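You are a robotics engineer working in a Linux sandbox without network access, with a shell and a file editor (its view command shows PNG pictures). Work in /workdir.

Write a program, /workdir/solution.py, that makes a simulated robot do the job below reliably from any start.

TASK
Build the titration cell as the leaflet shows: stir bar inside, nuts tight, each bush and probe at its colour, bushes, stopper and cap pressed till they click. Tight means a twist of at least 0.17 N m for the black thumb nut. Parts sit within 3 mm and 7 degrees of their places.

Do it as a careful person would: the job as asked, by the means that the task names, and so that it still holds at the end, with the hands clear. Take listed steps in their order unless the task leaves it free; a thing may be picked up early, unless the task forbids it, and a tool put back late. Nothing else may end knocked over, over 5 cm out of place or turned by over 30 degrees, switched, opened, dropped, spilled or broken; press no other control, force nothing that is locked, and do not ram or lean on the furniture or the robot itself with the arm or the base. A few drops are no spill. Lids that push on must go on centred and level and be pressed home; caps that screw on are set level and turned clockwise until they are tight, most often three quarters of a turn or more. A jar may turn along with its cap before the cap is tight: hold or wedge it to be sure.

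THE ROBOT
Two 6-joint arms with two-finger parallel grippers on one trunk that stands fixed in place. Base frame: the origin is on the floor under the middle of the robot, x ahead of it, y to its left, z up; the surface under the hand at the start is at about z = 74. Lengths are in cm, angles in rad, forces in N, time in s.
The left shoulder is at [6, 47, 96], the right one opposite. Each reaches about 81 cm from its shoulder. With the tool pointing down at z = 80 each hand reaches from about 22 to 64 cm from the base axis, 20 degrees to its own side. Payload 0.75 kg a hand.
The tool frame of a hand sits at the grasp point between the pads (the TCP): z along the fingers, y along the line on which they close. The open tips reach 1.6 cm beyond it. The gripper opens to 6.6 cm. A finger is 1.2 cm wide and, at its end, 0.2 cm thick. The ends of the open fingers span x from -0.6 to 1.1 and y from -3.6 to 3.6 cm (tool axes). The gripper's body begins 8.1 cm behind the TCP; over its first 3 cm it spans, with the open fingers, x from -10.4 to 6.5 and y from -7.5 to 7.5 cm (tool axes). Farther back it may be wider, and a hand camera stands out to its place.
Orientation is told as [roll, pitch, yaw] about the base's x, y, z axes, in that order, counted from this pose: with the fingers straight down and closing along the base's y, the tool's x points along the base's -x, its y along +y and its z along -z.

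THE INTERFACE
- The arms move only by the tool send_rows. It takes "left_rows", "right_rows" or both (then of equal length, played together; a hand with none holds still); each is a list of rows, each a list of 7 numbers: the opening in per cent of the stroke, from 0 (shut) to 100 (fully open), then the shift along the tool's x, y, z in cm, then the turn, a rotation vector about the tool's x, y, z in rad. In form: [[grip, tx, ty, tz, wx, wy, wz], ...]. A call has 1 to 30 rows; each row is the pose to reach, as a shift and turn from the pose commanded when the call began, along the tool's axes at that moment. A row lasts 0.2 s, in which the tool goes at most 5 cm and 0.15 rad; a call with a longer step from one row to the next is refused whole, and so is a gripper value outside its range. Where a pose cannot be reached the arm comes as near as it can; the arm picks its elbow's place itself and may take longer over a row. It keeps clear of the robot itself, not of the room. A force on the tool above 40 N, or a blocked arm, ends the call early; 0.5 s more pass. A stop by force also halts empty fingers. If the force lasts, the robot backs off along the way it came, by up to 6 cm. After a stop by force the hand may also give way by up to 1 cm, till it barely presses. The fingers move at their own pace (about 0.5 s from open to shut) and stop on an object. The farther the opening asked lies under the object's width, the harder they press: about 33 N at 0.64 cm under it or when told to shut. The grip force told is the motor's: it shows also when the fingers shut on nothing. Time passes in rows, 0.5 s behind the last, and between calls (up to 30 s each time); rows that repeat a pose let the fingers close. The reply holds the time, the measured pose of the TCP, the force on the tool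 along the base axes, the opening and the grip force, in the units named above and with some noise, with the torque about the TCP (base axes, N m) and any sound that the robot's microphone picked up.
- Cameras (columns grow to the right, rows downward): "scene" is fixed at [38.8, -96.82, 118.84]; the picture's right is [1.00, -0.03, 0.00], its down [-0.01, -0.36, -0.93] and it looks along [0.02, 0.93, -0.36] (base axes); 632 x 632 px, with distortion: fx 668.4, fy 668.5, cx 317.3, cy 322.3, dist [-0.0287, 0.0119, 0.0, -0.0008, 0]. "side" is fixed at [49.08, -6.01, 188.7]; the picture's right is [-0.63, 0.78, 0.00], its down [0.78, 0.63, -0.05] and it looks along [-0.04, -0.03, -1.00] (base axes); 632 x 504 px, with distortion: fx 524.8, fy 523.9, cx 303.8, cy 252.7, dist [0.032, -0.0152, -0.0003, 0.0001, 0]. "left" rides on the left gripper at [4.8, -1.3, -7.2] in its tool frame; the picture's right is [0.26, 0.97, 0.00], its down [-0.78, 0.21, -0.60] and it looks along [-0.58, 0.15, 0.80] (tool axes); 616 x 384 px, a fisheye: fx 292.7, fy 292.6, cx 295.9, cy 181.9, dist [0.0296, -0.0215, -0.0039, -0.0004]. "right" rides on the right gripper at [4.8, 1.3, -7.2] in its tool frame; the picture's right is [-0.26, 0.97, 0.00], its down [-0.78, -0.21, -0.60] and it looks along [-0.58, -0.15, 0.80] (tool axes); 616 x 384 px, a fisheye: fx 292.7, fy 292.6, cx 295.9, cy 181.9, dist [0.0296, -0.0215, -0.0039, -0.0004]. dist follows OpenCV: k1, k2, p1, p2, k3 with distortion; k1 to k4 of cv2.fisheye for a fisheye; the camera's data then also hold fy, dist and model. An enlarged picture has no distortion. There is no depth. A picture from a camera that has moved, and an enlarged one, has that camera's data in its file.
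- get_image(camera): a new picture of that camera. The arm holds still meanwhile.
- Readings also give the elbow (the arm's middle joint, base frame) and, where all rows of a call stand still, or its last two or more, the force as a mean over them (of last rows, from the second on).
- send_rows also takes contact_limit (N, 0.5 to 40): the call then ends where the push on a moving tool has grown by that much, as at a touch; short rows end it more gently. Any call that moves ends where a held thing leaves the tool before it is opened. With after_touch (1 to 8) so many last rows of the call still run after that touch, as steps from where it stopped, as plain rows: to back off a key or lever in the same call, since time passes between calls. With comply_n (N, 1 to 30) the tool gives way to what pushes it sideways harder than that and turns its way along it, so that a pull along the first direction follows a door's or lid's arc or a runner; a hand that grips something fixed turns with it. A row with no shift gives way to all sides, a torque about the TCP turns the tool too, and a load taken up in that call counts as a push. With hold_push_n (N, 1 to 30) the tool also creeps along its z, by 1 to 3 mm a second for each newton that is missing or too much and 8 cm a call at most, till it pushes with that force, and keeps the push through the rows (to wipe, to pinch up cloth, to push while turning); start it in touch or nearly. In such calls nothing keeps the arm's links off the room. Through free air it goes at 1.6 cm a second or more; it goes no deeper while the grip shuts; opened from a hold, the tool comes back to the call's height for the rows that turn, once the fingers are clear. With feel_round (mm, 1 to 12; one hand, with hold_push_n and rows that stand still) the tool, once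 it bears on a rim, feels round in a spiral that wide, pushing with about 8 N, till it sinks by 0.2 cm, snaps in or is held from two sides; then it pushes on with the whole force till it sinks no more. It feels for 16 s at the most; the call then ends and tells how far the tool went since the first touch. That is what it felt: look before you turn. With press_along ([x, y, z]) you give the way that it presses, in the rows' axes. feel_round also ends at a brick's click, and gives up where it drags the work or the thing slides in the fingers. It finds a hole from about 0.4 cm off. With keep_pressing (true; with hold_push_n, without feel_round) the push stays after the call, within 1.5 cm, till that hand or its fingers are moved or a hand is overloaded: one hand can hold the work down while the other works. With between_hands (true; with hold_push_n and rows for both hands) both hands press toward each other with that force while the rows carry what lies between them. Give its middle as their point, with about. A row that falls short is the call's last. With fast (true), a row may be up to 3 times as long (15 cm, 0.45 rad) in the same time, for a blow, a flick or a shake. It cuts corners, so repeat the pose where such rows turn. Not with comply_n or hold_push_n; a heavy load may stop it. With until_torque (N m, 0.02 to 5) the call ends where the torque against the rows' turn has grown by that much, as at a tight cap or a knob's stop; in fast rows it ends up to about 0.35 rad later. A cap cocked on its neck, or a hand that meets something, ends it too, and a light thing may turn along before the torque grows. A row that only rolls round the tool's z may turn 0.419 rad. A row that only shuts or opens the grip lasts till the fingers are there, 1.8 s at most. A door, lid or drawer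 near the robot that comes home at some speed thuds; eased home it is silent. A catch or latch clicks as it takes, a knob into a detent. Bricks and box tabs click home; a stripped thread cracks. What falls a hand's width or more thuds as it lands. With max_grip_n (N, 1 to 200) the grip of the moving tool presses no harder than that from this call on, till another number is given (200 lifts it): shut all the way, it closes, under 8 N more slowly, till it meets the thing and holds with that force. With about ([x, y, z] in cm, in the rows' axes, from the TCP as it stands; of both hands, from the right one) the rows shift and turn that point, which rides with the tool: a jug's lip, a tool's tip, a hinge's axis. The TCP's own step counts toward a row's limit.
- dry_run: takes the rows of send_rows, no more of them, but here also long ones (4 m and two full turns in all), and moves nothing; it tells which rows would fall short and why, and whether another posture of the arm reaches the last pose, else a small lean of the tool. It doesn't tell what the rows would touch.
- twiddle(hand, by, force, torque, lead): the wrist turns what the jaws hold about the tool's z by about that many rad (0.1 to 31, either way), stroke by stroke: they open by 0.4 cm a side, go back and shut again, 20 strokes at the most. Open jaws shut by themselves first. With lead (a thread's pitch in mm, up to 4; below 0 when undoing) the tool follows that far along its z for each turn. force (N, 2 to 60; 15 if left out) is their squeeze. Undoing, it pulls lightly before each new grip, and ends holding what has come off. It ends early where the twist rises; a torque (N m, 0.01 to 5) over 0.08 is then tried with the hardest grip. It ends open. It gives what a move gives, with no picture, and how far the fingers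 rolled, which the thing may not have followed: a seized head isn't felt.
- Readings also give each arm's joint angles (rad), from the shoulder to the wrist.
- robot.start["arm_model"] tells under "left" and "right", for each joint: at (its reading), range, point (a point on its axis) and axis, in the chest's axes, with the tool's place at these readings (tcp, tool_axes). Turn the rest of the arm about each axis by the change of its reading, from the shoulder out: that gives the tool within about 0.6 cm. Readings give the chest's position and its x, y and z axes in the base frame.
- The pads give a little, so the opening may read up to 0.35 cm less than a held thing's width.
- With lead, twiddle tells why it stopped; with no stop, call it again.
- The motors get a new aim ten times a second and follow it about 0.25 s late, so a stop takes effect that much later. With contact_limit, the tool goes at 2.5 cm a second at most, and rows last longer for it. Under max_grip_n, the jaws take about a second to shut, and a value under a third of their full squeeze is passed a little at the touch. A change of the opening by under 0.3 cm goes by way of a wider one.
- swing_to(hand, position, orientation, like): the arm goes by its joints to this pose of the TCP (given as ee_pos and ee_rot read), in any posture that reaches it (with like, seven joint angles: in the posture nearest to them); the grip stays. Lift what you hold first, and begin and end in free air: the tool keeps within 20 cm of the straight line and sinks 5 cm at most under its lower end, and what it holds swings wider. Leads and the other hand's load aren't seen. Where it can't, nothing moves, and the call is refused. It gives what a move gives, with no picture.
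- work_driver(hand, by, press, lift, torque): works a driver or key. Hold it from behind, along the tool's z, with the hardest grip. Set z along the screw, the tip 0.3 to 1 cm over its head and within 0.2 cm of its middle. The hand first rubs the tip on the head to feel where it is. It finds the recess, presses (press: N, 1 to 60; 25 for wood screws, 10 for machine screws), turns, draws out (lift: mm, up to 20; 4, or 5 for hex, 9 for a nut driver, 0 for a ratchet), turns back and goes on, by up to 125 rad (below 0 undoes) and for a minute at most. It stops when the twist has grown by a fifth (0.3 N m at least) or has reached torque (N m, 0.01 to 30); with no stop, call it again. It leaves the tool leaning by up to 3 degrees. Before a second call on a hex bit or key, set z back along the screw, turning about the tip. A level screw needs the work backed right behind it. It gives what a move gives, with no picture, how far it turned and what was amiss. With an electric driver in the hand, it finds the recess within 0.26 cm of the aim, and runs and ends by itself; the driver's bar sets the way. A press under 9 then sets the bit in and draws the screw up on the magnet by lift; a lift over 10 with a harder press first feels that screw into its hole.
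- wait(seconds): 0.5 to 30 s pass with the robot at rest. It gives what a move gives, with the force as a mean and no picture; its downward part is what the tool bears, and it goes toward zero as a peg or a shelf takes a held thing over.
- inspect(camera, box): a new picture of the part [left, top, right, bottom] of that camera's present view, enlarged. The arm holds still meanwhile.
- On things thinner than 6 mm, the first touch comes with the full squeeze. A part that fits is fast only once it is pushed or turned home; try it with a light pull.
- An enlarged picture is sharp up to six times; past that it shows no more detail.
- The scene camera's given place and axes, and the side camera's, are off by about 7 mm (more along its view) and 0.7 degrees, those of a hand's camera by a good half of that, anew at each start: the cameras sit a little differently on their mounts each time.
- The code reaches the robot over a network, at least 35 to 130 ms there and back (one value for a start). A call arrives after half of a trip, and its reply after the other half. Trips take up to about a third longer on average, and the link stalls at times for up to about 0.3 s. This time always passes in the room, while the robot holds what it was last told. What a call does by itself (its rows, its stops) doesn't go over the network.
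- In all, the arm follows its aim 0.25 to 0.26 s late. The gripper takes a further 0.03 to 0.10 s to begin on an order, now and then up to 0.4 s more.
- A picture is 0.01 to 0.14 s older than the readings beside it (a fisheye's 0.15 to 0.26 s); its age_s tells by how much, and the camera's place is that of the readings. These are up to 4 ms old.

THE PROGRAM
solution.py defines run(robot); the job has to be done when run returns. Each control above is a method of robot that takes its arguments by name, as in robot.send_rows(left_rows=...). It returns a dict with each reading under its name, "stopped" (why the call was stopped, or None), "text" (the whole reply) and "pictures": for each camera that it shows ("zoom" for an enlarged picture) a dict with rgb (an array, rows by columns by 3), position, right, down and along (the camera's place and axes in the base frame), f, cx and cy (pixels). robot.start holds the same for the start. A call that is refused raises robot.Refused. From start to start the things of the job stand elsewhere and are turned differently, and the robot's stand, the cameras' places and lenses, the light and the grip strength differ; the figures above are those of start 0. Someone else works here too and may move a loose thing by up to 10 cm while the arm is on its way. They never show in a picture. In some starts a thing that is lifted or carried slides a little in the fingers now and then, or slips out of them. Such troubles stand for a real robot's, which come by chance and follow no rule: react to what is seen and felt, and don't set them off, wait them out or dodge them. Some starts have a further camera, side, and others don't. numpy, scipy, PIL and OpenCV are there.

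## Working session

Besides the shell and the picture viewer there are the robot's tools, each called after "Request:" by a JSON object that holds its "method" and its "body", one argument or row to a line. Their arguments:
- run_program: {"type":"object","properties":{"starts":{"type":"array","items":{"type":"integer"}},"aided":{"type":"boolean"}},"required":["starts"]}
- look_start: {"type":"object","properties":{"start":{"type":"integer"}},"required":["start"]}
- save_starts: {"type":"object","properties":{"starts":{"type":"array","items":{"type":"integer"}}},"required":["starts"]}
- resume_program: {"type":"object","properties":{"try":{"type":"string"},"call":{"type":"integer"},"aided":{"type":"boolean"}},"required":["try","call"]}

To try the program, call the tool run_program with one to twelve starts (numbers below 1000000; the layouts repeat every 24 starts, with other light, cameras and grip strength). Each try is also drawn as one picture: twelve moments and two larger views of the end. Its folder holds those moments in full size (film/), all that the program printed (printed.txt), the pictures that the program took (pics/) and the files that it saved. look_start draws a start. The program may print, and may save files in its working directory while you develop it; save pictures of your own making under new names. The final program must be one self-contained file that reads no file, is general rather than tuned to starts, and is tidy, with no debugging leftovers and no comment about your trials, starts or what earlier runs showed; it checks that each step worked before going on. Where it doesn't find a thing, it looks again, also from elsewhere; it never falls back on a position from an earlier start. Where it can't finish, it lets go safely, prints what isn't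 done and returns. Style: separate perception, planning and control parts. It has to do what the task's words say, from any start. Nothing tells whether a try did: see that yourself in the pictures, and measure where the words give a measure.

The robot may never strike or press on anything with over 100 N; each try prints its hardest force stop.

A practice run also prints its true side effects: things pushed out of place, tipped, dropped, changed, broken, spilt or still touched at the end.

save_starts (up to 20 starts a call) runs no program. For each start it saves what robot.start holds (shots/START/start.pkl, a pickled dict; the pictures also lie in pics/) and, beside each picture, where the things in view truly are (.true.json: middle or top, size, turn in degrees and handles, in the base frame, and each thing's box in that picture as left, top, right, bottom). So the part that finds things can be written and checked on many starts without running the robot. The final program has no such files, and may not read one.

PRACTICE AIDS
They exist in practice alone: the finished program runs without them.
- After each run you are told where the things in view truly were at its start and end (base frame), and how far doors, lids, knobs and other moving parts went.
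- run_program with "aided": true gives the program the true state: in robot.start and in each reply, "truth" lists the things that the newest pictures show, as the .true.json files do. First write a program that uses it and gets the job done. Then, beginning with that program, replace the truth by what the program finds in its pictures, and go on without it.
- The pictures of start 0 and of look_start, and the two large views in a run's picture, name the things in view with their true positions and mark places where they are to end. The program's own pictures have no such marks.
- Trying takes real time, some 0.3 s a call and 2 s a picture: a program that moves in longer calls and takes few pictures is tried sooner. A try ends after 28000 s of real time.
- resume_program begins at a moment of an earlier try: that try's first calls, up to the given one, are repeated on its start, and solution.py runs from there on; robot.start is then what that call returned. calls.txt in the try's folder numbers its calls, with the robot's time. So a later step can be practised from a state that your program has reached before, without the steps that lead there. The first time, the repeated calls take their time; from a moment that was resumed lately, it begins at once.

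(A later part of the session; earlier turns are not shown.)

```bash
cd /workdir; cat src/c_linkage.py src/d_vision.py
```

```text
# ======================================================================================
# Kinematics of an arm
# ======================================================================================

UPPER_ARM = np.array([5.955, 0.0, 30.0])
LOWER_ARM, HAND_LENGTH, LONGEST_REACH = 30.0, 19.975, 59.9
JOINT_LOW = np.array([-3.05, -1.815, 0.035, -3.05, -1.83, -3.05])
JOINT_HIGH = np.array([3.05, 1.222, 3.107, 3.05, 2.2, 3.05])
ELBOW_STRAIGHT = np.arctan2(UPPER_ARM[0], UPPER_ARM[2])
HAND_DOWN = np.diag([-1.0, 1.0, -1.0])


def leaning(lean, heading=0.0):
    """Tool axes with the fingers leaning toward a heading and the camera behind them."""
    return rot_z(heading) @ rot_y(-lean) @ HAND_DOWN


class Linkage:
    """Waist, shoulder, elbow, forearm roll, wrist pitch and wrist roll."""

    TURNS = (rot_z, rot_y, rot_y, rot_z, rot_y, rot_z)
    AXES = (2, 1, 1, 2, 1, 2)
    LINKS = (ORIGIN, ORIGIN, UPPER_ARM, UP * LOWER_ARM, ORIGIN, ORIGIN)
    MASSES = ((1, UPPER_ARM / 2, 0.8), (2, UP * LOWER_ARM / 2, 0.6), (5, (-0.5, 0.0, 6.5), 0.9))

    def __init__(self, shoulder):
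        self.shoulder = shoulder

    def frames(self, q):
        frames = [Pose(self.shoulder)]
        for angle, link, turn in zip(q, self.LINKS, self.TURNS):
            frames.append(Pose(frames[-1](link), frames[-1].R @ turn(angle)))
        return frames[1:]

    def tool(self, q):
        return self.frames(q)[-1] @ Pose(UP * HAND_LENGTH)

    def jacobian(self, q, point):
        """How a point on the tool shifts and how the tool turns, for each joint."""
        frames = self.frames(q)
        axes = np.array([frame.R[:, k] for frame, k in zip(frames, self.AXES)])
        return np.vstack([np.cross(axes, point - [frame.p for frame in frames]).T, axes.T])

    def weight_torques(self, q):
        """The torque of the arm's own weight about each joint, in N m."""
        frames = self.frames(q)
        return sum(-0.0981 * mass * self.jacobian(q, frames[link](at))[2] * (np.arange(6) <= link)
                   for link, at, mass in self.MASSES)

    def solve(self, p, R, near=np.zeros(6)):
        """Joint angles for a tool pose or a stack of them; out of reach, the arm is straight."""
        wrist = p - R[..., 2] * HAND_LENGTH - self.shoulder
        upper = np.linalg.norm(UPPER_ARM)
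        bend = np.arccos(np.clip(((wrist ** 2).sum(-1) - upper ** 2 - LOWER_ARM ** 2)
                                 / (2 * upper * LOWER_ARM), -1, 1))
        waist = np.arctan2(wrist[..., 1], wrist[..., 0])
        dip = (np.arctan2(np.hypot(wrist[..., 0], wrist[..., 1]), wrist[..., 2])
               - np.arctan2(LOWER_ARM * np.sin(bend), upper + LOWER_ARM * np.cos(bend)))
        M = (rot_z(waist) @ rot_y(dip + bend)).swapaxes(-1, -2) @ R
        roll, spin = np.arctan2(M[..., 1, 2], M[..., 0, 2]), np.arctan2(M[..., 2, 1], -M[..., 2, 0])
        pitch = np.arccos(np.clip(M[..., 2, 2], -1, 1))
        arm = [waist, dip - ELBOW_STRAIGHT, bend + ELBOW_STRAIGHT]
        plain = np.stack([*arm, roll, pitch, spin], -1)
        flipped = np.stack([*arm, wrap(roll + np.pi), -pitch, wrap(spin + np.pi)], -1)
        nearer = np.abs(plain - near).sum(-1) <= np.abs(flipped - near).sum(-1)
        return np.where(nearer[..., None], plain, flipped)

    def within_reach(self, tool):
        """The tool pose, drawn toward the shoulder as far as it takes to reach it."""
        wrist = tool.p - tool.axis * HAND_LENGTH - self.shoulder
        return tool.shifted(-unit(wrist) * max(0.0, np.linalg.norm(wrist) - LONGEST_REACH))

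    def approach(self, start, goal, point, tolerance, ease):
        """Joint angles near start that bring the tool near goal, by weighted least squares.

        tolerance is the error allowed in the place of a point (tool axes) and in the tool's
        turn, along the base axes; ease is how far each joint may move for as much.
        """
        q, tolerance, ease = start, np.asarray(tolerance), np.broadcast_to(ease, 6)
        for _ in range(4):
            at = self.tool(q) @ Pose(point)
            rows = np.vstack([self.jacobian(q, at.p) / tolerance[:, None], np.diag(1 / ease)])
            misses = np.r_[at.twist_to(goal @ Pose(point)) / tolerance, (start - q) / ease]
            q = q + np.linalg.lstsq(rows, misses, rcond=None)[0]
            q = np.clip(q, JOINT_LOW, JOINT_HIGH)
        return q

    def bodies(self, q, width, side):
        """The fingers, the palm and the forearm."""
        tool = self.tool(q)
        return [Body(f"{side} fingers", finger_shape(round(width, 1)), tool),
                Body(f"{side} palm", PALM, tool), Body(f"{side} forearm", FOREARM, self.frames(q)[2])]
# ======================================================================================
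# Perception: pictures, and fitting shapes to their edges
# ======================================================================================

FISHEYE_RIM = 1.05
FAINTEST_STEP, CLEAR_STEP = 3.0, 16.0
# For each colour: the middle and half width of its hues in degrees, and its least saturation.
HUE_RANGES = {"red": (-1, 11, 0.42), "orange": (24, 13, 0.3), "yellow": (51, 13, 0.4),
              "green": (135, 25, 0.25), "blue": (222, 14, 0.42), "purple": (293, 25, 0.18)}


def lens_forward(model, dist, rays):
    """Rays in a camera's axes to distorted coordinates at unit focal length."""
    if model == "fisheye":
        across = np.hypot(rays[..., 0], rays[..., 1]) + 1e-12
        angle = np.minimum(np.arctan2(across, rays[..., 2]), 1.35)
        bent = angle * np.polyval([*dist[::-1], 1.0], angle ** 2)
        return rays[..., :2] * (bent / across)[..., None]
    xy = rays[..., :2] / np.maximum(rays[..., 2:], 1e-3)
    if dist is None:
        return xy
    k1, k2, p1, p2, k3 = dist
    x, y = xy[..., 0], xy[..., 1]
    r2 = np.minimum(x * x + y * y, 2.0)
    gain = 1 + r2 * (k1 + r2 * (k2 + r2 * k3))
    return np.stack([x * gain + 2 * p1 * x * y + p2 * (r2 + 2 * x * x),
                     y * gain + p1 * (r2 + 2 * y * y) + 2 * p2 * x * y], -1)


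class View:
    """A picture with its lens. told is the camera's pose by the robot, pose the best known.

    rig lists the bodies that ride with the camera, in its frame, and others the other arm's.
    """

    def __init__(self, picture):
        axes = np.array([picture[k] for k in ("right", "down", "along")], float).T
        self.told = Pose(picture["position"], Rotation.from_matrix(axes).as_matrix())
        self.pose = self.told
        self.focal = np.array([picture["f"], picture.get("fy", picture["f"])], float)
        self.centre = np.array([picture["cx"], picture["cy"]], float)
        self.model = picture.get("model")
        self.dist = None if picture.get("dist") is None else np.array(picture["dist"], float)
        self.rgb = np.asarray(picture["rgb"], np.uint8)
        self.size = np.array(self.rgb.shape[1::-1])
        self.blurs, self.rig, self.others = {}, [], []

    def at(self, pose):
        view = copy.copy(self)
        view.pose = pose
        return view

    def blurred(self, sigma):
        if sigma not in self.blurs:
            self.blurs[sigma] = cv2.GaussianBlur(self.rgb, (0, 0), sigma)
        return self.blurs[sigma]

    @cached_property
    def masks(self):
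        """For each colour, the pixels that have it."""
        value, low = self.rgb.max(-1), self.rgb.min(-1)
        plain = (low > 50) & (value < 245) & (low > 0.78 * value)
        grey = np.median(self.rgb[plain], axis=0) if plain.any() else np.full(3, 128.0)
        balanced = (self.blurred(0.6) / grey).astype(np.float32)
        hue, saturation, value = cv2.split(cv2.cvtColor(balanced, cv2.COLOR_RGB2HSV))
        masks = {colour: (np.abs((hue - middle + 180) % 360 - 180) < half)
                 & (saturation > least) & (value > 0.2)
                 for colour, (middle, half, least) in HUE_RANGES.items()}
        coarse = np.clip(np.where(value < 0.6, 1.0, value)[::4, ::4] * 100, 0, 255)
        around = cv2.resize(cv2.medianBlur(coarse.astype(np.uint8), 31), tuple(self.size)) / 100
        masks["black"] = (value < 0.72 * around) & (saturation < 0.3)
        masks["white"] = (value > 1.1 * around) & (saturation < 0.15)
        return masks

    def project(self, points):
        rays = (np.asarray(points) - self.pose.p) @ self.pose.R
        return lens_forward(self.model, self.dist, rays) * self.focal + self.centre

    def rays(self, pixels):
        """Directions, in base axes, along which these pixels look."""
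        bent = (np.asarray(pixels, float) - self.centre) / self.focal
        ideal = bent.copy()
        for _ in range(12):
            if self.model == "fisheye":
                angle = np.linalg.norm(ideal, axis=-1, keepdims=True) + 1e-12
                rays = np.concatenate([ideal * np.sin(angle) / angle, np.cos(angle)], -1)
            else:
                rays = np.concatenate([ideal, np.ones_like(ideal[..., :1])], -1)
            ideal = ideal + bent - lens_forward(self.model, self.dist, rays)
        return unit(rays) @ self.pose.R.T

    def on_level(self, pixels, z):
        rays = self.rays(pixels)
        return self.pose.p + rays * (z - self.pose.p[2]) / np.minimum(rays[..., 2:], -1e-3)

    def contains(self, pixels, margin=3.0):
        inside = ((pixels > margin) & (pixels < self.size - 1 - margin)).all(-1)
        if self.model == "fisheye":
            inside &= np.linalg.norm((pixels - self.centre) / self.focal, axis=-1) < FISHEYE_RIM
        return inside

    def shows(self, points, covers):
        """Which of the points are in the picture and behind none of the covers."""
        shown = self.contains(self.project(points))
        for cover in [*(b.at(self.pose @ b.pose) for b in self.rig), *self.others, *covers]:
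            if shown.any():
                shown[shown] = ~cover.hides(self.pose.p, points[shown], cover.shape.halo)
        return shown

    def scale(self, points):
        """Pixels per cm at these points."""
        return self.focal[0] / np.linalg.norm(np.asarray(points) - self.pose.p, axis=-1)

    def slopes(self, points):
        """Pixels, and how they change as the points move: n x 2 and n x 2 x 3."""
        pixels = self.project(points)
        moved = self.project(points[:, None] + 1e-4 * np.eye(3))
        return pixels, (moved - pixels[:, None]).transpose(0, 2, 1) / 1e-4

    def sample(self, pixels, sigma=0.6):
        flat = np.asarray(pixels, np.float32).reshape(-1, pixels.shape[-2], 2)
        colours = cv2.remap(self.blurred(sigma), flat, None, cv2.INTER_LINEAR,
                            borderMode=cv2.BORDER_REPLICATE)
        return colours.reshape(*pixels.shape[:-1], 3).astype(np.float32)


class Edges:
    """The edges that a body should show in a view, and where the picture has them."""

    def __init__(self, view, body, covers, most=500):
        self.view, self.body = view, body
        point, tangent, first, second, look, crease = body.shape.edges.transpose(1, 0, 2)
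        toward = unit(body.pose.inverse()(view.pose.p) - point)
        facing = (first * toward).sum(1), (second * toward).sum(1)
        is_outline = (facing[0] > 0) != (facing[1] > 0)
        is_crease = (facing[0] > 0.08) & (facing[1] > 0.08)
        contrast = np.where(is_outline[:, None], look, crease * is_crease[:, None])
        outward = np.where(is_outline[:, None], first + second, second - first)
        keep = np.flatnonzero(np.abs(contrast).sum(1) > 0)
        keep = keep[~body.hides(view.pose.p, body.pose(point[keep]), -0.03)]
        keep = keep[view.shows(body.pose(point[keep]), [c for c in covers if c.name != body.name])]
        keep = keep[::len(keep) // most + 1]
        self.index, self.local, self.contrast = keep, point[keep], contrast[keep]
        self.pixels, slopes = view.slopes(body.pose(self.local))
        along = unit(np.einsum("nij,nj->ni", slopes, tangent[keep] @ body.pose.R.T))
        across = along[:, ::-1] * [1, -1]
        side = np.einsum("ni,nij,nj->n", across, slopes, outward[keep] @ body.pose.R.T)
        self.along, self.across = along, across * np.sign(side)[:, None]
        self.found = self.pixels.copy()
        self.weight, self.offset = np.zeros((2, len(keep)))

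    def __len__(self):
        return len(self.local)

    def steps(self, colour_steps):
        """How strongly colour steps (outside to inside) agree with the expected contrast."""
        contrast = self.contrast.reshape(len(self), *[1] * (colour_steps.ndim - 2), 3)
        either = np.linalg.norm(colour_steps, axis=-1) * 0.5
        return np.where(contrast[..., 0] == EITHER[0], either, (colour_steps * contrast).sum(-1))

    def search(self, reach):
        """Looks for each edge up to reach pixels to either side of where it should be."""
        if not len(self):
            return self
        pitch = 0.5 if reach < 6 else 1.0
        half = int(reach / pitch) + 3
        offsets = np.arange(-half, half + 1) * pitch
        line = self.pixels[:, None] + self.across[:, None] * offsets[:, None]
        sigma = 0.6 if reach < 6 else 1.0
        colours = sum(self.view.sample(line + s * self.along[:, None], sigma)
                      for s in (-1.2, 0.0, 1.2)) / 3
        span = round(1 / pitch)
        strength = self.steps(colours[:, :-2 * span] - colours[:, 2 * span:])
        offsets = offsets[span:-span]
        inner = strength[:, 1:-1]
        peak = (inner >= strength[:, :-2]) & (inner > strength[:, 2:]) & (inner > FAINTEST_STEP)
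        merit = peak * np.sqrt(np.clip(inner, 0, 90)) * np.exp(-(offsets[1:-1] / reach) ** 2)
        rows, best = np.arange(len(self)), merit.argmax(1)
        a, b, c = (strength[rows, best + k] for k in range(3))
        fraction = np.clip(0.5 * (a - c) / np.minimum(a - 2 * b + c, -1e-6), -0.5, 0.5)
        self.offset = offsets[best + 1] + fraction * pitch
        self.found = self.pixels + self.across * self.offset[:, None]
        self.weight = (merit[rows, best] > 0) * np.clip(b / CLEAR_STEP, 0.0, 1.0)
        return self

    def hits(self):
        """Which of the edges the picture shows just where they should be."""
        tolerance = 0.9 + 0.035 * self.view.scale(self.body.middle)
        self.search(tolerance + 1.0)
        return (self.weight > 0) & (np.abs(self.offset) < tolerance)

    def score(self, pixels, sigma):
        """How well the edges match at other pixels (n x trials x 2), for each trial."""
        def step(direction):
            reach = direction[:, None] * 1.3 * sigma
            return self.steps(self.view.sample(pixels - reach, sigma)
                              - self.view.sample(pixels + reach, sigma))

        across, along = step(self.across), np.abs(step(self.along))
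        match = (across - along * (across > 0)) / (np.abs(across) + along + 0.3 * CLEAR_STEP)
        return (match * self.view.contains(pixels)).sum(0)


class Unknown:
    """The pose of a view or body, to be estimated under a Gaussian prior along the base axes."""

    def __init__(self, holder, deviations, prior=None):
        self.holder, self.prior = holder, prior or holder.pose
        self.root = np.diag(1 / np.array(deviations, float))
        self.covariance = np.diag(deviations) ** 2

    @property
    def pose(self):
        return self.holder.pose


def spread(shift, turn):
    return [*np.broadcast_to(shift, 3), *np.broadcast_to(turn, 3)]


def fit(views, bodies, covers, unknowns, reach, ties=()):
    """Moves the unknowns till the bodies' edges lie on those in the pictures.

    covers are the things that may hide them; reach is the first search range in cm.
    A tie (a, b, expected, deviations) holds unknown b near a pose expected in the frame of a.
    """
    count = 6 * len(unknowns)
    for stage in (1.0, 0.5, 0.2, 0.0, 0.0):
        found = []
        for view, body in itertools.product(views, bodies):
            edges = Edges(view, body, covers)
            if len(edges):
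                scale = np.median(view.scale(body.pose(edges.local)))
                pixels = float(np.clip(stage * reach * scale, 2.0 + 0.02 * scale, 40.0))
                found.append((edges.search(pixels), pixels, 0.7 + 0.008 * scale))
        for _ in range(3):
            normal, pull = np.zeros((count, count)), np.zeros(count)

            def add(rows, misses):
                normal[:] += rows.T @ rows
                pull[:] += rows.T @ misses

            for k, unknown in enumerate(unknowns):
                rows = np.zeros((6, count))
                rows[:, 6 * k:6 * k + 6] = unknown.root
                add(rows, unknown.root @ unknown.pose.twist_to(unknown.prior))
            for tie in ties:
                add(*tie_rows(tie, unknowns))
            for edges, pixels, noise in found:
                add(*edge_rows(edges, unknowns, max(0.5 * noise, 0.2 * pixels), noise))
            step = np.linalg.solve(normal, pull)
            for k, unknown in enumerate(unknowns):
                unknown.holder.pose = unknown.pose.nudged(step[6 * k:6 * k + 6])
    covariance = np.linalg.inv(normal)
    for k, unknown in enumerate(unknowns):
        unknown.covariance = covariance[6 * k:6 * k + 6, 6 * k:6 * k + 6]


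def edge_rows(edges, unknowns, softness, noise):
    points = edges.body.pose(edges.local)
    pixels, slopes = edges.view.slopes(points)
    miss = ((edges.found - pixels) * edges.across).sum(1)
    gradient = np.einsum("ni,nij->nj", edges.across, slopes)
    rows = np.zeros((len(edges), 6 * len(unknowns)))
    for k, unknown in enumerate(unknowns):
        sign = (unknown.holder is edges.body) - (unknown.holder is edges.view)
        if sign:
            rows[:, 6 * k:6 * k + 6] = sign * np.c_[gradient,
                                                    np.cross(points - unknown.pose.p, gradient)]
    root = np.sqrt(edges.weight / (1 + (miss / softness) ** 2)) / max(noise, 2 * softness)
    return rows * root[:, None], miss * root


def tie_rows(tie, unknowns):
    a, b, expected, deviations = tie
    root = np.diag(1 / np.array(deviations, float))
    rows = np.zeros((6, 6 * len(unknowns)))
    i, j = 6 * unknowns.index(a), 6 * unknowns.index(b)
    rows[:, i:i + 6], rows[:, j:j + 6] = -root @ lever(b.pose.p - a.pose.p), root
    return rows, root @ b.pose.twist_to(a.pose @ expected)


def support(views, bodies, covers, least=12):
    """The share of the expected edges that the pictures show; 0 if too few are in view."""
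    hits = np.concatenate([Edges(view, body, covers).hits()
                           for view, body in itertools.product(views, bodies)])
    return float(hits.mean()) if len(hits) >= least else 0.0


def best_move(views, bodies, covers, twists, about, grain):
    """Of many small moves of the bodies, the one after which their edges match best.

    The twists turn about a point and lie about grain cm apart at the bodies.
    Returns that twist and the mean score of the edges.
    """
    turns = Rotation.from_rotvec(twists[:, 3:]).as_matrix()
    total, count = np.zeros(len(twists)), 0
    for view, body in itertools.product(views, bodies):
        edges = Edges(view, body, covers, 120)
        if len(edges):
            sigma = float(np.clip(round(grain * view.scale(body.middle) / 1.5), 1, 6))
            moved = np.einsum("tij,nj->nti", turns, body.pose(edges.local) - about)
            total += edges.score(view.project(moved + about + twists[:, :3]), sigma)
            count += len(edges)
    merit = total * (1 - 0.1 * (twists ** 2).sum(1) / ((twists ** 2).sum(1).max() + 1e-9))
    best = int(np.argmax(merit))
    return twists[best], total[best] / max(count, 40)


def sweep(views, body, covers, ways, size, about):
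    """Moves a body by up to size along each of three twists, to where its edges match best."""
    twists = grid(*[span(size, size / 5)] * 3) @ ways
    twist, _ = best_move(views, [body], covers, twists, about, size / 5)
    body.pose = body.pose.turned(rot_exp(twist[3:]), about).shifted(twist[:3])


def aim_camera(view, bodies, covers, angle):
    """Turns a view's pose, by up to an angle, to where the bodies' edges match best."""
    distance = np.linalg.norm(bodies[0].middle - view.pose.p)
    for size in (angle, angle / 4):
        turns = grid(span(size, size / 8), span(size, size / 8), span(size, size / 4)) @ view.pose.R.T
        twist, _ = best_move([view], bodies, covers, np.c_[0 * turns, turns], view.pose.p,
                             distance * size / 8)
        view.pose = view.pose.nudged(-twist)
```

```bash
cd /workdir; cat src/e_perception.py
```

```text
# ======================================================================================
# Perception: calibrating the arms, finding the things and gauging what is held
# ======================================================================================

GAUGED, SEEN, SURE = 0.5, 0.55, 0.8     # shares of a thing's edges that must show
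CELL_SEEN = 0.35
MAP_PITCH = 0.4


class World:
    """The things on the table; a pose of None means that a thing has not been found."""

    def __init__(self):
        self.cell = Body("cell", CELL)
        self.steps = parts_list(self.cell)
        self.parts = [part for step in self.steps for part in step]
        self.fixtures = []
        self.ground = None      # a solid over that part of the table which is known to be there

    @property
    def bodies(self):
        return [body for body in (self.cell, *self.parts, *self.fixtures) if body.pose is not None]


class Calibration:
    """Learns how the joints and hand cameras truly sit, from pictures of the fingers and cell."""

    OFFSET_SPREAD = np.array([0.015, 0.015, 0.015, 0.04, 0.04, 0.04])
    JOINT_NOISE = np.array([0.002, 0.002, 0.003, 0.006, 0.006, 0.006])
    MOUNT_SPREAD = spread(0.45, 0.006)
    CELL_FREEDOM = [0, 1, 5]

    def __init__(self, arms, cell):
        self.arms, self.cell = arms, cell
        self.samples = {}
        self.mounts = {arm: (arm.mount, np.diag(self.MOUNT_SPREAD) ** 2) for arm in arms}

    def fit_mount(self, arm, views):
        """Fits the open fingers to the median of the pictures, in which the background fades."""
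        view = views[0].at(arm.told_mount)
        view.rgb = np.percentile([v.rgb for v in views], 60, axis=0).astype(np.uint8)
        view.blurs, view.rig, view.others = {}, [], []
        fingers = Body("fingers", finger_shape(STROKE), Pose())
        camera = Unknown(view, self.MOUNT_SPREAD)
        shifts = grid(*[span(1.2, 0.12)] * 3, [0], [0], [0])
        view.pose = view.pose.nudged(-best_move([view], [fingers], [], shifts, ORIGIN, 0.12)[0])
        fit([view], [fingers], [], [camera], 0.2)
        if support([view], [fingers], []) > SEEN:
            arm.mount = view.pose
            self.mounts[arm] = view.pose, 4 * camera.covariance

    def add(self, view, angle):
        """Locates a camera, which may be turned by an angle, by the cell in its picture."""
        located = placed(view).at(view.pose)
        if len(Edges(located, self.cell, [])) < 120:
            return
        aim_camera(located, [self.cell], [], angle)
        camera = Unknown(located, spread(2.0, 0.06))
        for reach in (1.0, 0.4):
            fit([located], [self.cell], [], [camera], reach)
        if support([located], [self.cell], [], 100) > SEEN:
            self.samples[view] = self.cell.pose.inverse() @ located.pose, 4 * camera.covariance
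            self.solve()

    def solve(self):
        count = 12 * len(self.arms) + len(self.CELL_FREEDOM)
        for _ in range(4):
            blocks = [self.sample_rows(view, count) for view in self.samples]
            blocks += [self.prior_rows(arm, count) for arm in self.arms]
            blocks.append((0.1 * np.eye(count)[-3:], np.zeros(3)))
            step = np.linalg.lstsq(*(np.concatenate(column) for column in zip(*blocks)), rcond=None)[0]
            for arm, change in zip(self.arms, step[:-3].reshape(-1, 12)):
                arm.offsets, arm.mount = arm.offsets + change[:6], arm.mount.nudged(change[6:])
            self.cell.pose = self.cell.pose.nudged(np.eye(6)[:, self.CELL_FREEDOM] @ step[-3:])

    def sample_rows(self, view, count):
        arm, (relative, covariance) = view.arm, self.samples[view]
        q = view.reading + arm.offsets
        expected, measured = arm.camera_at(view.reading), self.cell.pose @ relative
        jacobian = arm.linkage.jacobian(q, expected.p)
        rows, first = np.zeros((6, count)), 12 * self.arms.index(arm)
        rows[:, first:first + 12] = np.c_[jacobian, np.kron(np.eye(2), arm.linkage.tool(q).R)]
        rows[:, -3:] = -lever(measured.p - self.cell.pose.p)[:, self.CELL_FREEDOM]
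        root = whitener(covariance + (jacobian * self.JOINT_NOISE ** 2) @ jacobian.T)
        miss = root @ expected.twist_to(measured)
        root = root / np.sqrt(1 + miss @ miss / 25)
        return root @ rows, root @ expected.twist_to(measured)

    def prior_rows(self, arm, count):
        mount, covariance = self.mounts[arm]
        root = np.diag(np.r_[1 / self.OFFSET_SPREAD, np.zeros(6)])
        root[6:, 6:] = whitener(covariance)
        rows = np.eye(count)[12 * self.arms.index(arm):][:12]
        return root @ rows, root @ np.r_[-arm.offsets, arm.mount.twist_to(mount)]

    def learn(self, arm, views):
        self.fit_mount(arm, views)
        for view in views * 2:
            if view not in self.samples:
                self.add(view, 0.04 if self.count(arm) > 1 else 0.13)

    def count(self, arm):
        return sum(view.arm is arm for view in self.samples)


def placed(view):
    """Puts a hand camera's view, and the fingers in it, where the calibration now has them."""
    view.pose = view.arm.camera_at(view.reading)
    view.rig = [fingers.at(view.arm.mount.inverse()) for fingers in view.rig]
    return view


def whitener(covariance):
    return np.linalg.inv(np.linalg.cholesky(covariance))


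class ColourMap:
    """A level sheet over the table: at each point, the share of the views that see a colour."""

    def __init__(self, views, covers, middle, half, height):
        self.axes = [middle[k] + span(half[k], MAP_PITCH) for k in (0, 1)]
        size = [len(axis) for axis in self.axes]
        points = at_height(grid(*self.axes), TABLE + height)
        seen, votes = np.zeros(len(points)), {}
        for view in views:
            weight = np.minimum(view.scale(points), 12.0) ** 2 * view.shows(points, covers)
            columns, rows = view.project(points[weight > 0]).round().astype(int).T
            seen += weight
            for colour, mask in view.masks.items():
                votes.setdefault(colour, np.zeros(len(points)))[weight > 0] += \
                    weight[weight > 0] * mask[rows, columns]
        self.shares = {colour: (vote / (seen + 15.0)).reshape(size) for colour, vote in votes.items()}

    def patches(self, colour, footprint, yaws, most):
        """Where, and how turned, patches of a colour with this outline lie: (merit, place, yaw)."""
        half = int(np.abs(footprint).max() * 1.42 / MAP_PITCH) + 4
        cells = grid(*[np.arange(-half, half + 1) * MAP_PITCH] * 2)
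        planes = ConvexHull(footprint).equations
        merits = []
        for yaw in yaws:
            outside = (cells @ rot_z(yaw)[:2, :2] @ planes[:, :2].T + planes[:, 2]).max(1)
            inner, ring = outside < 0.05, np.abs(outside - 1.0) < 0.6
            kernel = (inner / inner.sum() - ring / ring.sum()).reshape(2 * half + 1, -1)
            merits.append(cv2.filter2D(self.shares[colour], -1, kernel))
        merit, turn = np.max(merits, 0), np.argmax(merits, 0)
        peaks = np.argwhere((merit >= cv2.dilate(merit, np.ones((9, 9)))) & (merit > 0.08))
        found = [(merit[i, j], np.array([self.axes[0][i], self.axes[1][j], TABLE]), yaws[turn[i, j]])
                 for i, j in peaks]
        return sorted(found, key=lambda patch: -patch[0])[:most]


class Sight:
    """Takes pictures and keeps the world up to date with them."""

    def __init__(self, link, arms, world):
        self.link, self.arms, self.world = link, arms, world
        self.calibration = Calibration(arms, world.cell)
        self.lenses = {arm: View(link.start["pictures"][arm.side]) for arm in arms}

    def take_scene(self):
        return View(self.link("get_image", camera="scene")["pictures"]["scene"])

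    def take(self, arm):
        return self.hand_view(arm, self.link("get_image", camera=arm.side)["pictures"][arm.side])

    def zoom(self, arm, point, radius):
        """An enlarged picture of what lies within a radius of a point, or else a plain one."""
        lens = self.lenses[arm].at(arm.camera)
        half = np.clip(radius * lens.scale(point), 32, lens.size[1] / 2 - 1)
        if not lens.contains(lens.project(point)):
            return self.take(arm)
        middle = np.clip(lens.project(point), half, lens.size - 1 - half)
        box = [int(round(edge)) for edge in (*(middle - half), *(middle + half))]
        return self.hand_view(arm, self.link("inspect", camera=arm.side, box=box)["pictures"]["zoom"])

    def hand_view(self, arm, picture):
        view = View(picture)
        view.arm, view.reading, view.pose = arm, arm.reading, arm.camera
        view.rig = [arm.bodies()[0].at(arm.mount.inverse())]
        view.others = arm.other.bodies()
        return view

    def find_cell(self, view, tilt):
        """Locates the cell in a view that may be off by tilt; False if it does not show."""
        def guess(seen, pose, half):
            shifts = grid(span(half, 0.5), span(half, 0.5), [0], [0], [0], span(0.3, 0.15))
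            twist, score = best_move([seen], [cell.at(pose)], [], shifts, pose.p, 0.5)
            return score, pose.nudged(twist)

        def refine(pose, farther):
            line = cell.at(pose).middle - view.pose.p
            shift = unit(line * [1, 1, 0]) * farther
            seen = view.at(view.pose.turned(rot_between(line, line + shift), view.pose.p))
            body = cell.at(guess(seen, pose.shifted(shift), 1.5)[1])
            unknowns = [Unknown(body, spread((9.0, 9.0, 1e-3), (1e-4, 1e-4, 0.2))),
                        Unknown(seen, spread(0.7, tilt), prior=view.pose)]
            for reach in (1.0, 0.4):
                fit([seen], [body], [], unknowns, reach)
            return support([seen], [body], [], 150), body.pose

        cell = self.world.cell
        guesses = [guess(view, Pose([x, y, TABLE]), 4.0)
                   for x, y in grid(np.arange(34, 75, 8), np.arange(-28, 29, 8))]
        guesses.sort(key=lambda scored: -scored[0])
        share, pose = max((refine(pose, farther) for _, pose in guesses[:5] for farther in (-5, 0, 5)),
                          key=lambda scored: scored[0])
        debug("say", "cell", round(share, 2), pose.p)
        cell.pose = pose if share > CELL_SEEN else None
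        return share > CELL_SEEN

    def match(self, body, guesses, views, turn, covers):
        """Fits a body on the table from the best of some poses; gives its support and pose."""
        middle = body.at(guesses[0])
        top = middle.middle * [1, 1, 0] + UP * (middle.top - 0.5)
        covers = [cover for cover in covers if cover.name != body.name]
        views = sorted(views, key=lambda view: -view.scale(top))
        views = list(itertools.islice((v for v in views if v.shows(top[None], covers)[0]), 4))
        if not views:
            return 0.0, guesses[0]
        twists = grid(span(1.2, 0.2), span(1.2, 0.2), [0], [0], [0], {-turn, 0.0, turn})
        trials = []
        for guess in guesses:
            twist, score = best_move(views, [body.at(guess)], covers, twists, top, 0.2)
            trials.append((score, guess.turned(rot_exp(twist[3:]), top).shifted(twist[:3])))
        body = body.at(max(trials, key=lambda trial: trial[0])[1])
        views = [view.at(view.pose) for view in views]
        unknowns = [Unknown(body, spread((1.0, 1.0, 1e-3), (1e-4, 1e-4, 2 * turn + 1e-4)))]
        fit(views, [body], covers, unknowns + [Unknown(v, spread(0.1, 1e-4)) for v in views], 0.3)
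        return support(views, [body], covers, 30), body.pose

    def candidates(self, part, rest, sheet):
        """What may be a part in one of its ways to rest: (merit, poses, slack in yaw, covers)."""
        kind = part.kind
        resting = kind.rests[rest].shifted(-kind.rests[rest](kind.mark) * [1, 1, 0])
        height = {"racked": RACK_TOP + 0.7, "upright": 1.0}.get(rest, 0.6)
        corners = resting(kind.shape.hull.corners)[:, :2]
        if kind is LID:
            yaws, headings, slack = np.arange(36) * np.pi / 18, [0.0, np.pi], 0.08
        elif kind is BAR:
            yaws, headings, slack = np.arange(12) * np.pi / 12, [0.0], 0.2
        else:
            corners, yaws = circle(kind.width / 2, 12), [0.0]
            headings, slack = [0.0], 0.35 * (kind.sides > 0)
            if rest == "lying":
                headings, slack = np.arange(8) * np.pi / 4, 0.26
        return [(merit, [Pose(at, rot_z(yaw + heading)) @ resting for heading in headings], slack,
                 [Body("socket", SOCKET, Pose(at))] if rest == "racked" else [])
                for merit, at, yaw in sheet(height).patches(kind.colour, corners, yaws, 5)]

    def search(self, parts, views, middle, half, upset=False):
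        """Looks for parts within half of a middle; upset ones may rest in any way."""
        world = self.world
        sheet = lru_cache(lambda height: ColourMap(views, world.bodies, middle, half, height))
        for part in parts:
            found = []
            for rest in list(part.kind.rests)[:None if upset else 1]:
                for merit, guesses, slack, covers in self.candidates(part, rest, sheet):
                    mark = guesses[0](part.kind.mark)[None]
                    free = all(body.gaps(mark, 1.0)[0] > 0.0 for body in world.bodies)
                    if free and all(share < SURE or merit > 0.7 * best for share, best, _ in found):
                        share, pose = self.match(part, guesses, views, slack, world.bodies + covers)
                        found += [(share, merit, pose)] * (share > SEEN)
            if found:
                part.pose = max(found, key=lambda f: f[0] + 0.3 * f[1])[2]

    def survey(self, views):
        """Finds the parts not yet found, and what else stands among them."""
        world = self.world
        middle, half = world.cell.pose.p + [-5.0, -3.0, 0.0], (21.0, 42.0)
        missing = [part for part in world.parts if part.pose is None]
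        probes = [part for part in world.parts if "racked" in part.kind.rests]
        self.search([part for part in missing if part in probes], views, middle, half)
        racked = [probe.pose.p[:2] for probe in probes if probe.pose is not None]
        world.fixtures = [rack_around(racked)] if racked else []
        missing.sort(key=lambda part: -part.kind.shape.hull.radius)
        self.search([part for part in missing if part not in probes], views, middle, half)
        block = Body("block", BLOCK)
        sheet = ColourMap(views, world.bodies, middle, half, 2.2)
        for _, at, yaw in sheet.patches("white", rectangle(2.0, 2.0), np.arange(6) * np.pi / 12, 3):
            share, block.pose = self.match(block, [Pose(at, rot_z(yaw))], views, 0.12, world.bodies)
            if share > SEEN:
                world.fixtures.append(block)
                break
        corners = np.vstack([body.pose(body.shape.hull.corners) for body in world.bodies])
        world.ground = slab(outline(corners[:, :2]), 0.0, 2 * TABLE)

    def spot(self, arm, part):
        """Locates a loose part from close by; False if it is no longer where it was."""
        view = self.zoom(arm, part.middle, part.shape.hull.radius + 2.0)
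        covers = [body for body in self.world.bodies if body is not part]
        turn = 0.1 if part.kind.sides or part.pose.tilt > 0.5 else 0.0
        share, pose = self.match(part, [part.pose], [view], turn, covers)
        if share > SEEN:
            body, tilt = part.at(pose), 0.015 if "racked" in part.kind.rests else 1e-4
            fit([view], [body], covers, [Unknown(body, spread((0.5, 0.5, 0.02), (tilt, tilt, turn + 1e-4)))], 0.1)
            part.pose = body.pose
        debug("spot", part.name, share, [view], [part], covers)
        return share > SEEN

    def landmarks(self, part):
        """The things by which the cameras are located when a part is brought to its seat."""
        cell = self.world.cell
        fitted = [other for other in self.world.parts if other.fitted and other.kind is not BAR]
        return [body for body in [cell] * (part.host is cell) + fitted if body is not part]

    def locate(self, view, landmarks, covers):
        """Moves a view's pose to where the landmarks match; gives it as an unknown."""
        camera = Unknown(view, spread(0.2, 0.008))
        if sum(len(Edges(view, body, covers)) for body in landmarks) < 40:
            return camera
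        shifts = grid(span(0.6, 0.1), span(0.6, 0.1), span(0.4, 0.4)) @ view.pose.R.T
        twist, _ = best_move([view], landmarks, covers, np.c_[shifts, 0 * shifts], ORIGIN, 0.1)
        view.pose = view.pose.nudged(-twist)
        fit([view], landmarks, covers, [camera], 0.15)
        return camera

    def look_at_seat(self, arm, part, pose):
        """Enlarged pictures of a part at a pose over its seat, from its own arm and the other."""
        corners = np.vstack([pose(part.shape.hull.corners), part.home(part.shape.hull.corners[:1])])
        middle = (corners.min(0) + corners.max(0)) / 2
        radius = max(4.5, np.linalg.norm(corners - middle, axis=1).max() + 1.5)
        return [self.zoom(eye, middle, radius) for eye in (arm, arm.other)]

    def gauge(self, arm, part, size=0.9):
        """Measures where a part, held or not, and an arm are to the part's seat.

        The part may be off by size. Returns False if it or the seat fails to show.
        """
        held = arm.load is part
        body = part.at(arm.tool @ arm.hold if held else part.pose)
        own, _ = views = self.look_at_seat(arm, part, body.pose)
        landmarks = self.landmarks(part)
        covers = [other for other in self.world.bodies if other is not part] + [body]
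        cameras = [self.locate(view, landmarks, covers) for view in views]
        moves = np.diag([1.0] * 3 + [1 / max(part.shape.hull.radius, 2.5)] * 3)
        if held:
            expected = arm.mount.inverse() @ arm.hold
            body.pose, tool = own.pose @ expected, own.pose @ arm.mount.inverse()
            slides = moves[[0, 2, 4]] @ np.kron(np.eye(2), tool.R.T)
            sweep(views, body, covers, slides, size, tool(PAD))
            unknown = Unknown(body, spread(9.0, 1.0))
            ties = [(cameras[0], unknown, own.pose.inverse() @ body.pose, spread(0.3, 0.06))]
        else:
            sweep(views, body, covers, moves[:3], size, body.middle)
            sweep(views, body, covers, moves[2:5], 0.5, body.middle)
            unknown, ties = Unknown(body, spread(0.5, 0.05)), []
        sweep(views, body, covers, moves[:3], 0.25, body.middle)
        for reach in (0.3, 0.08):
            fit(views, [body, *landmarks], covers, [*cameras, unknown], reach, ties)
        shares = [support(views, bodies, covers) for bodies in ([body], landmarks)]
        debug("gauge", part.name, shares, views, [body, *landmarks], covers)
        if min(shares) < GAUGED:
            return size < 1.0 and self.gauge(arm, part, 2 * size)
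        arm.bias, part.pose = own.pose @ arm.camera_at(own.reading).inverse(), body.pose
        if held:
            arm.hold = arm.tool.inverse() @ body.pose
        return True


def rack_around(places):
    middle, size, degrees = cv2.minAreaRect(np.array(places, np.float32))
    shape = Shape(solids=[slab(rectangle(size[0] / 2 + 2.0, size[1] / 2 + 2.0), 0.0, RACK_TOP)])
    return Body("rack", shape, Pose([*middle, TABLE], rot_z(np.radians(degrees))))
```

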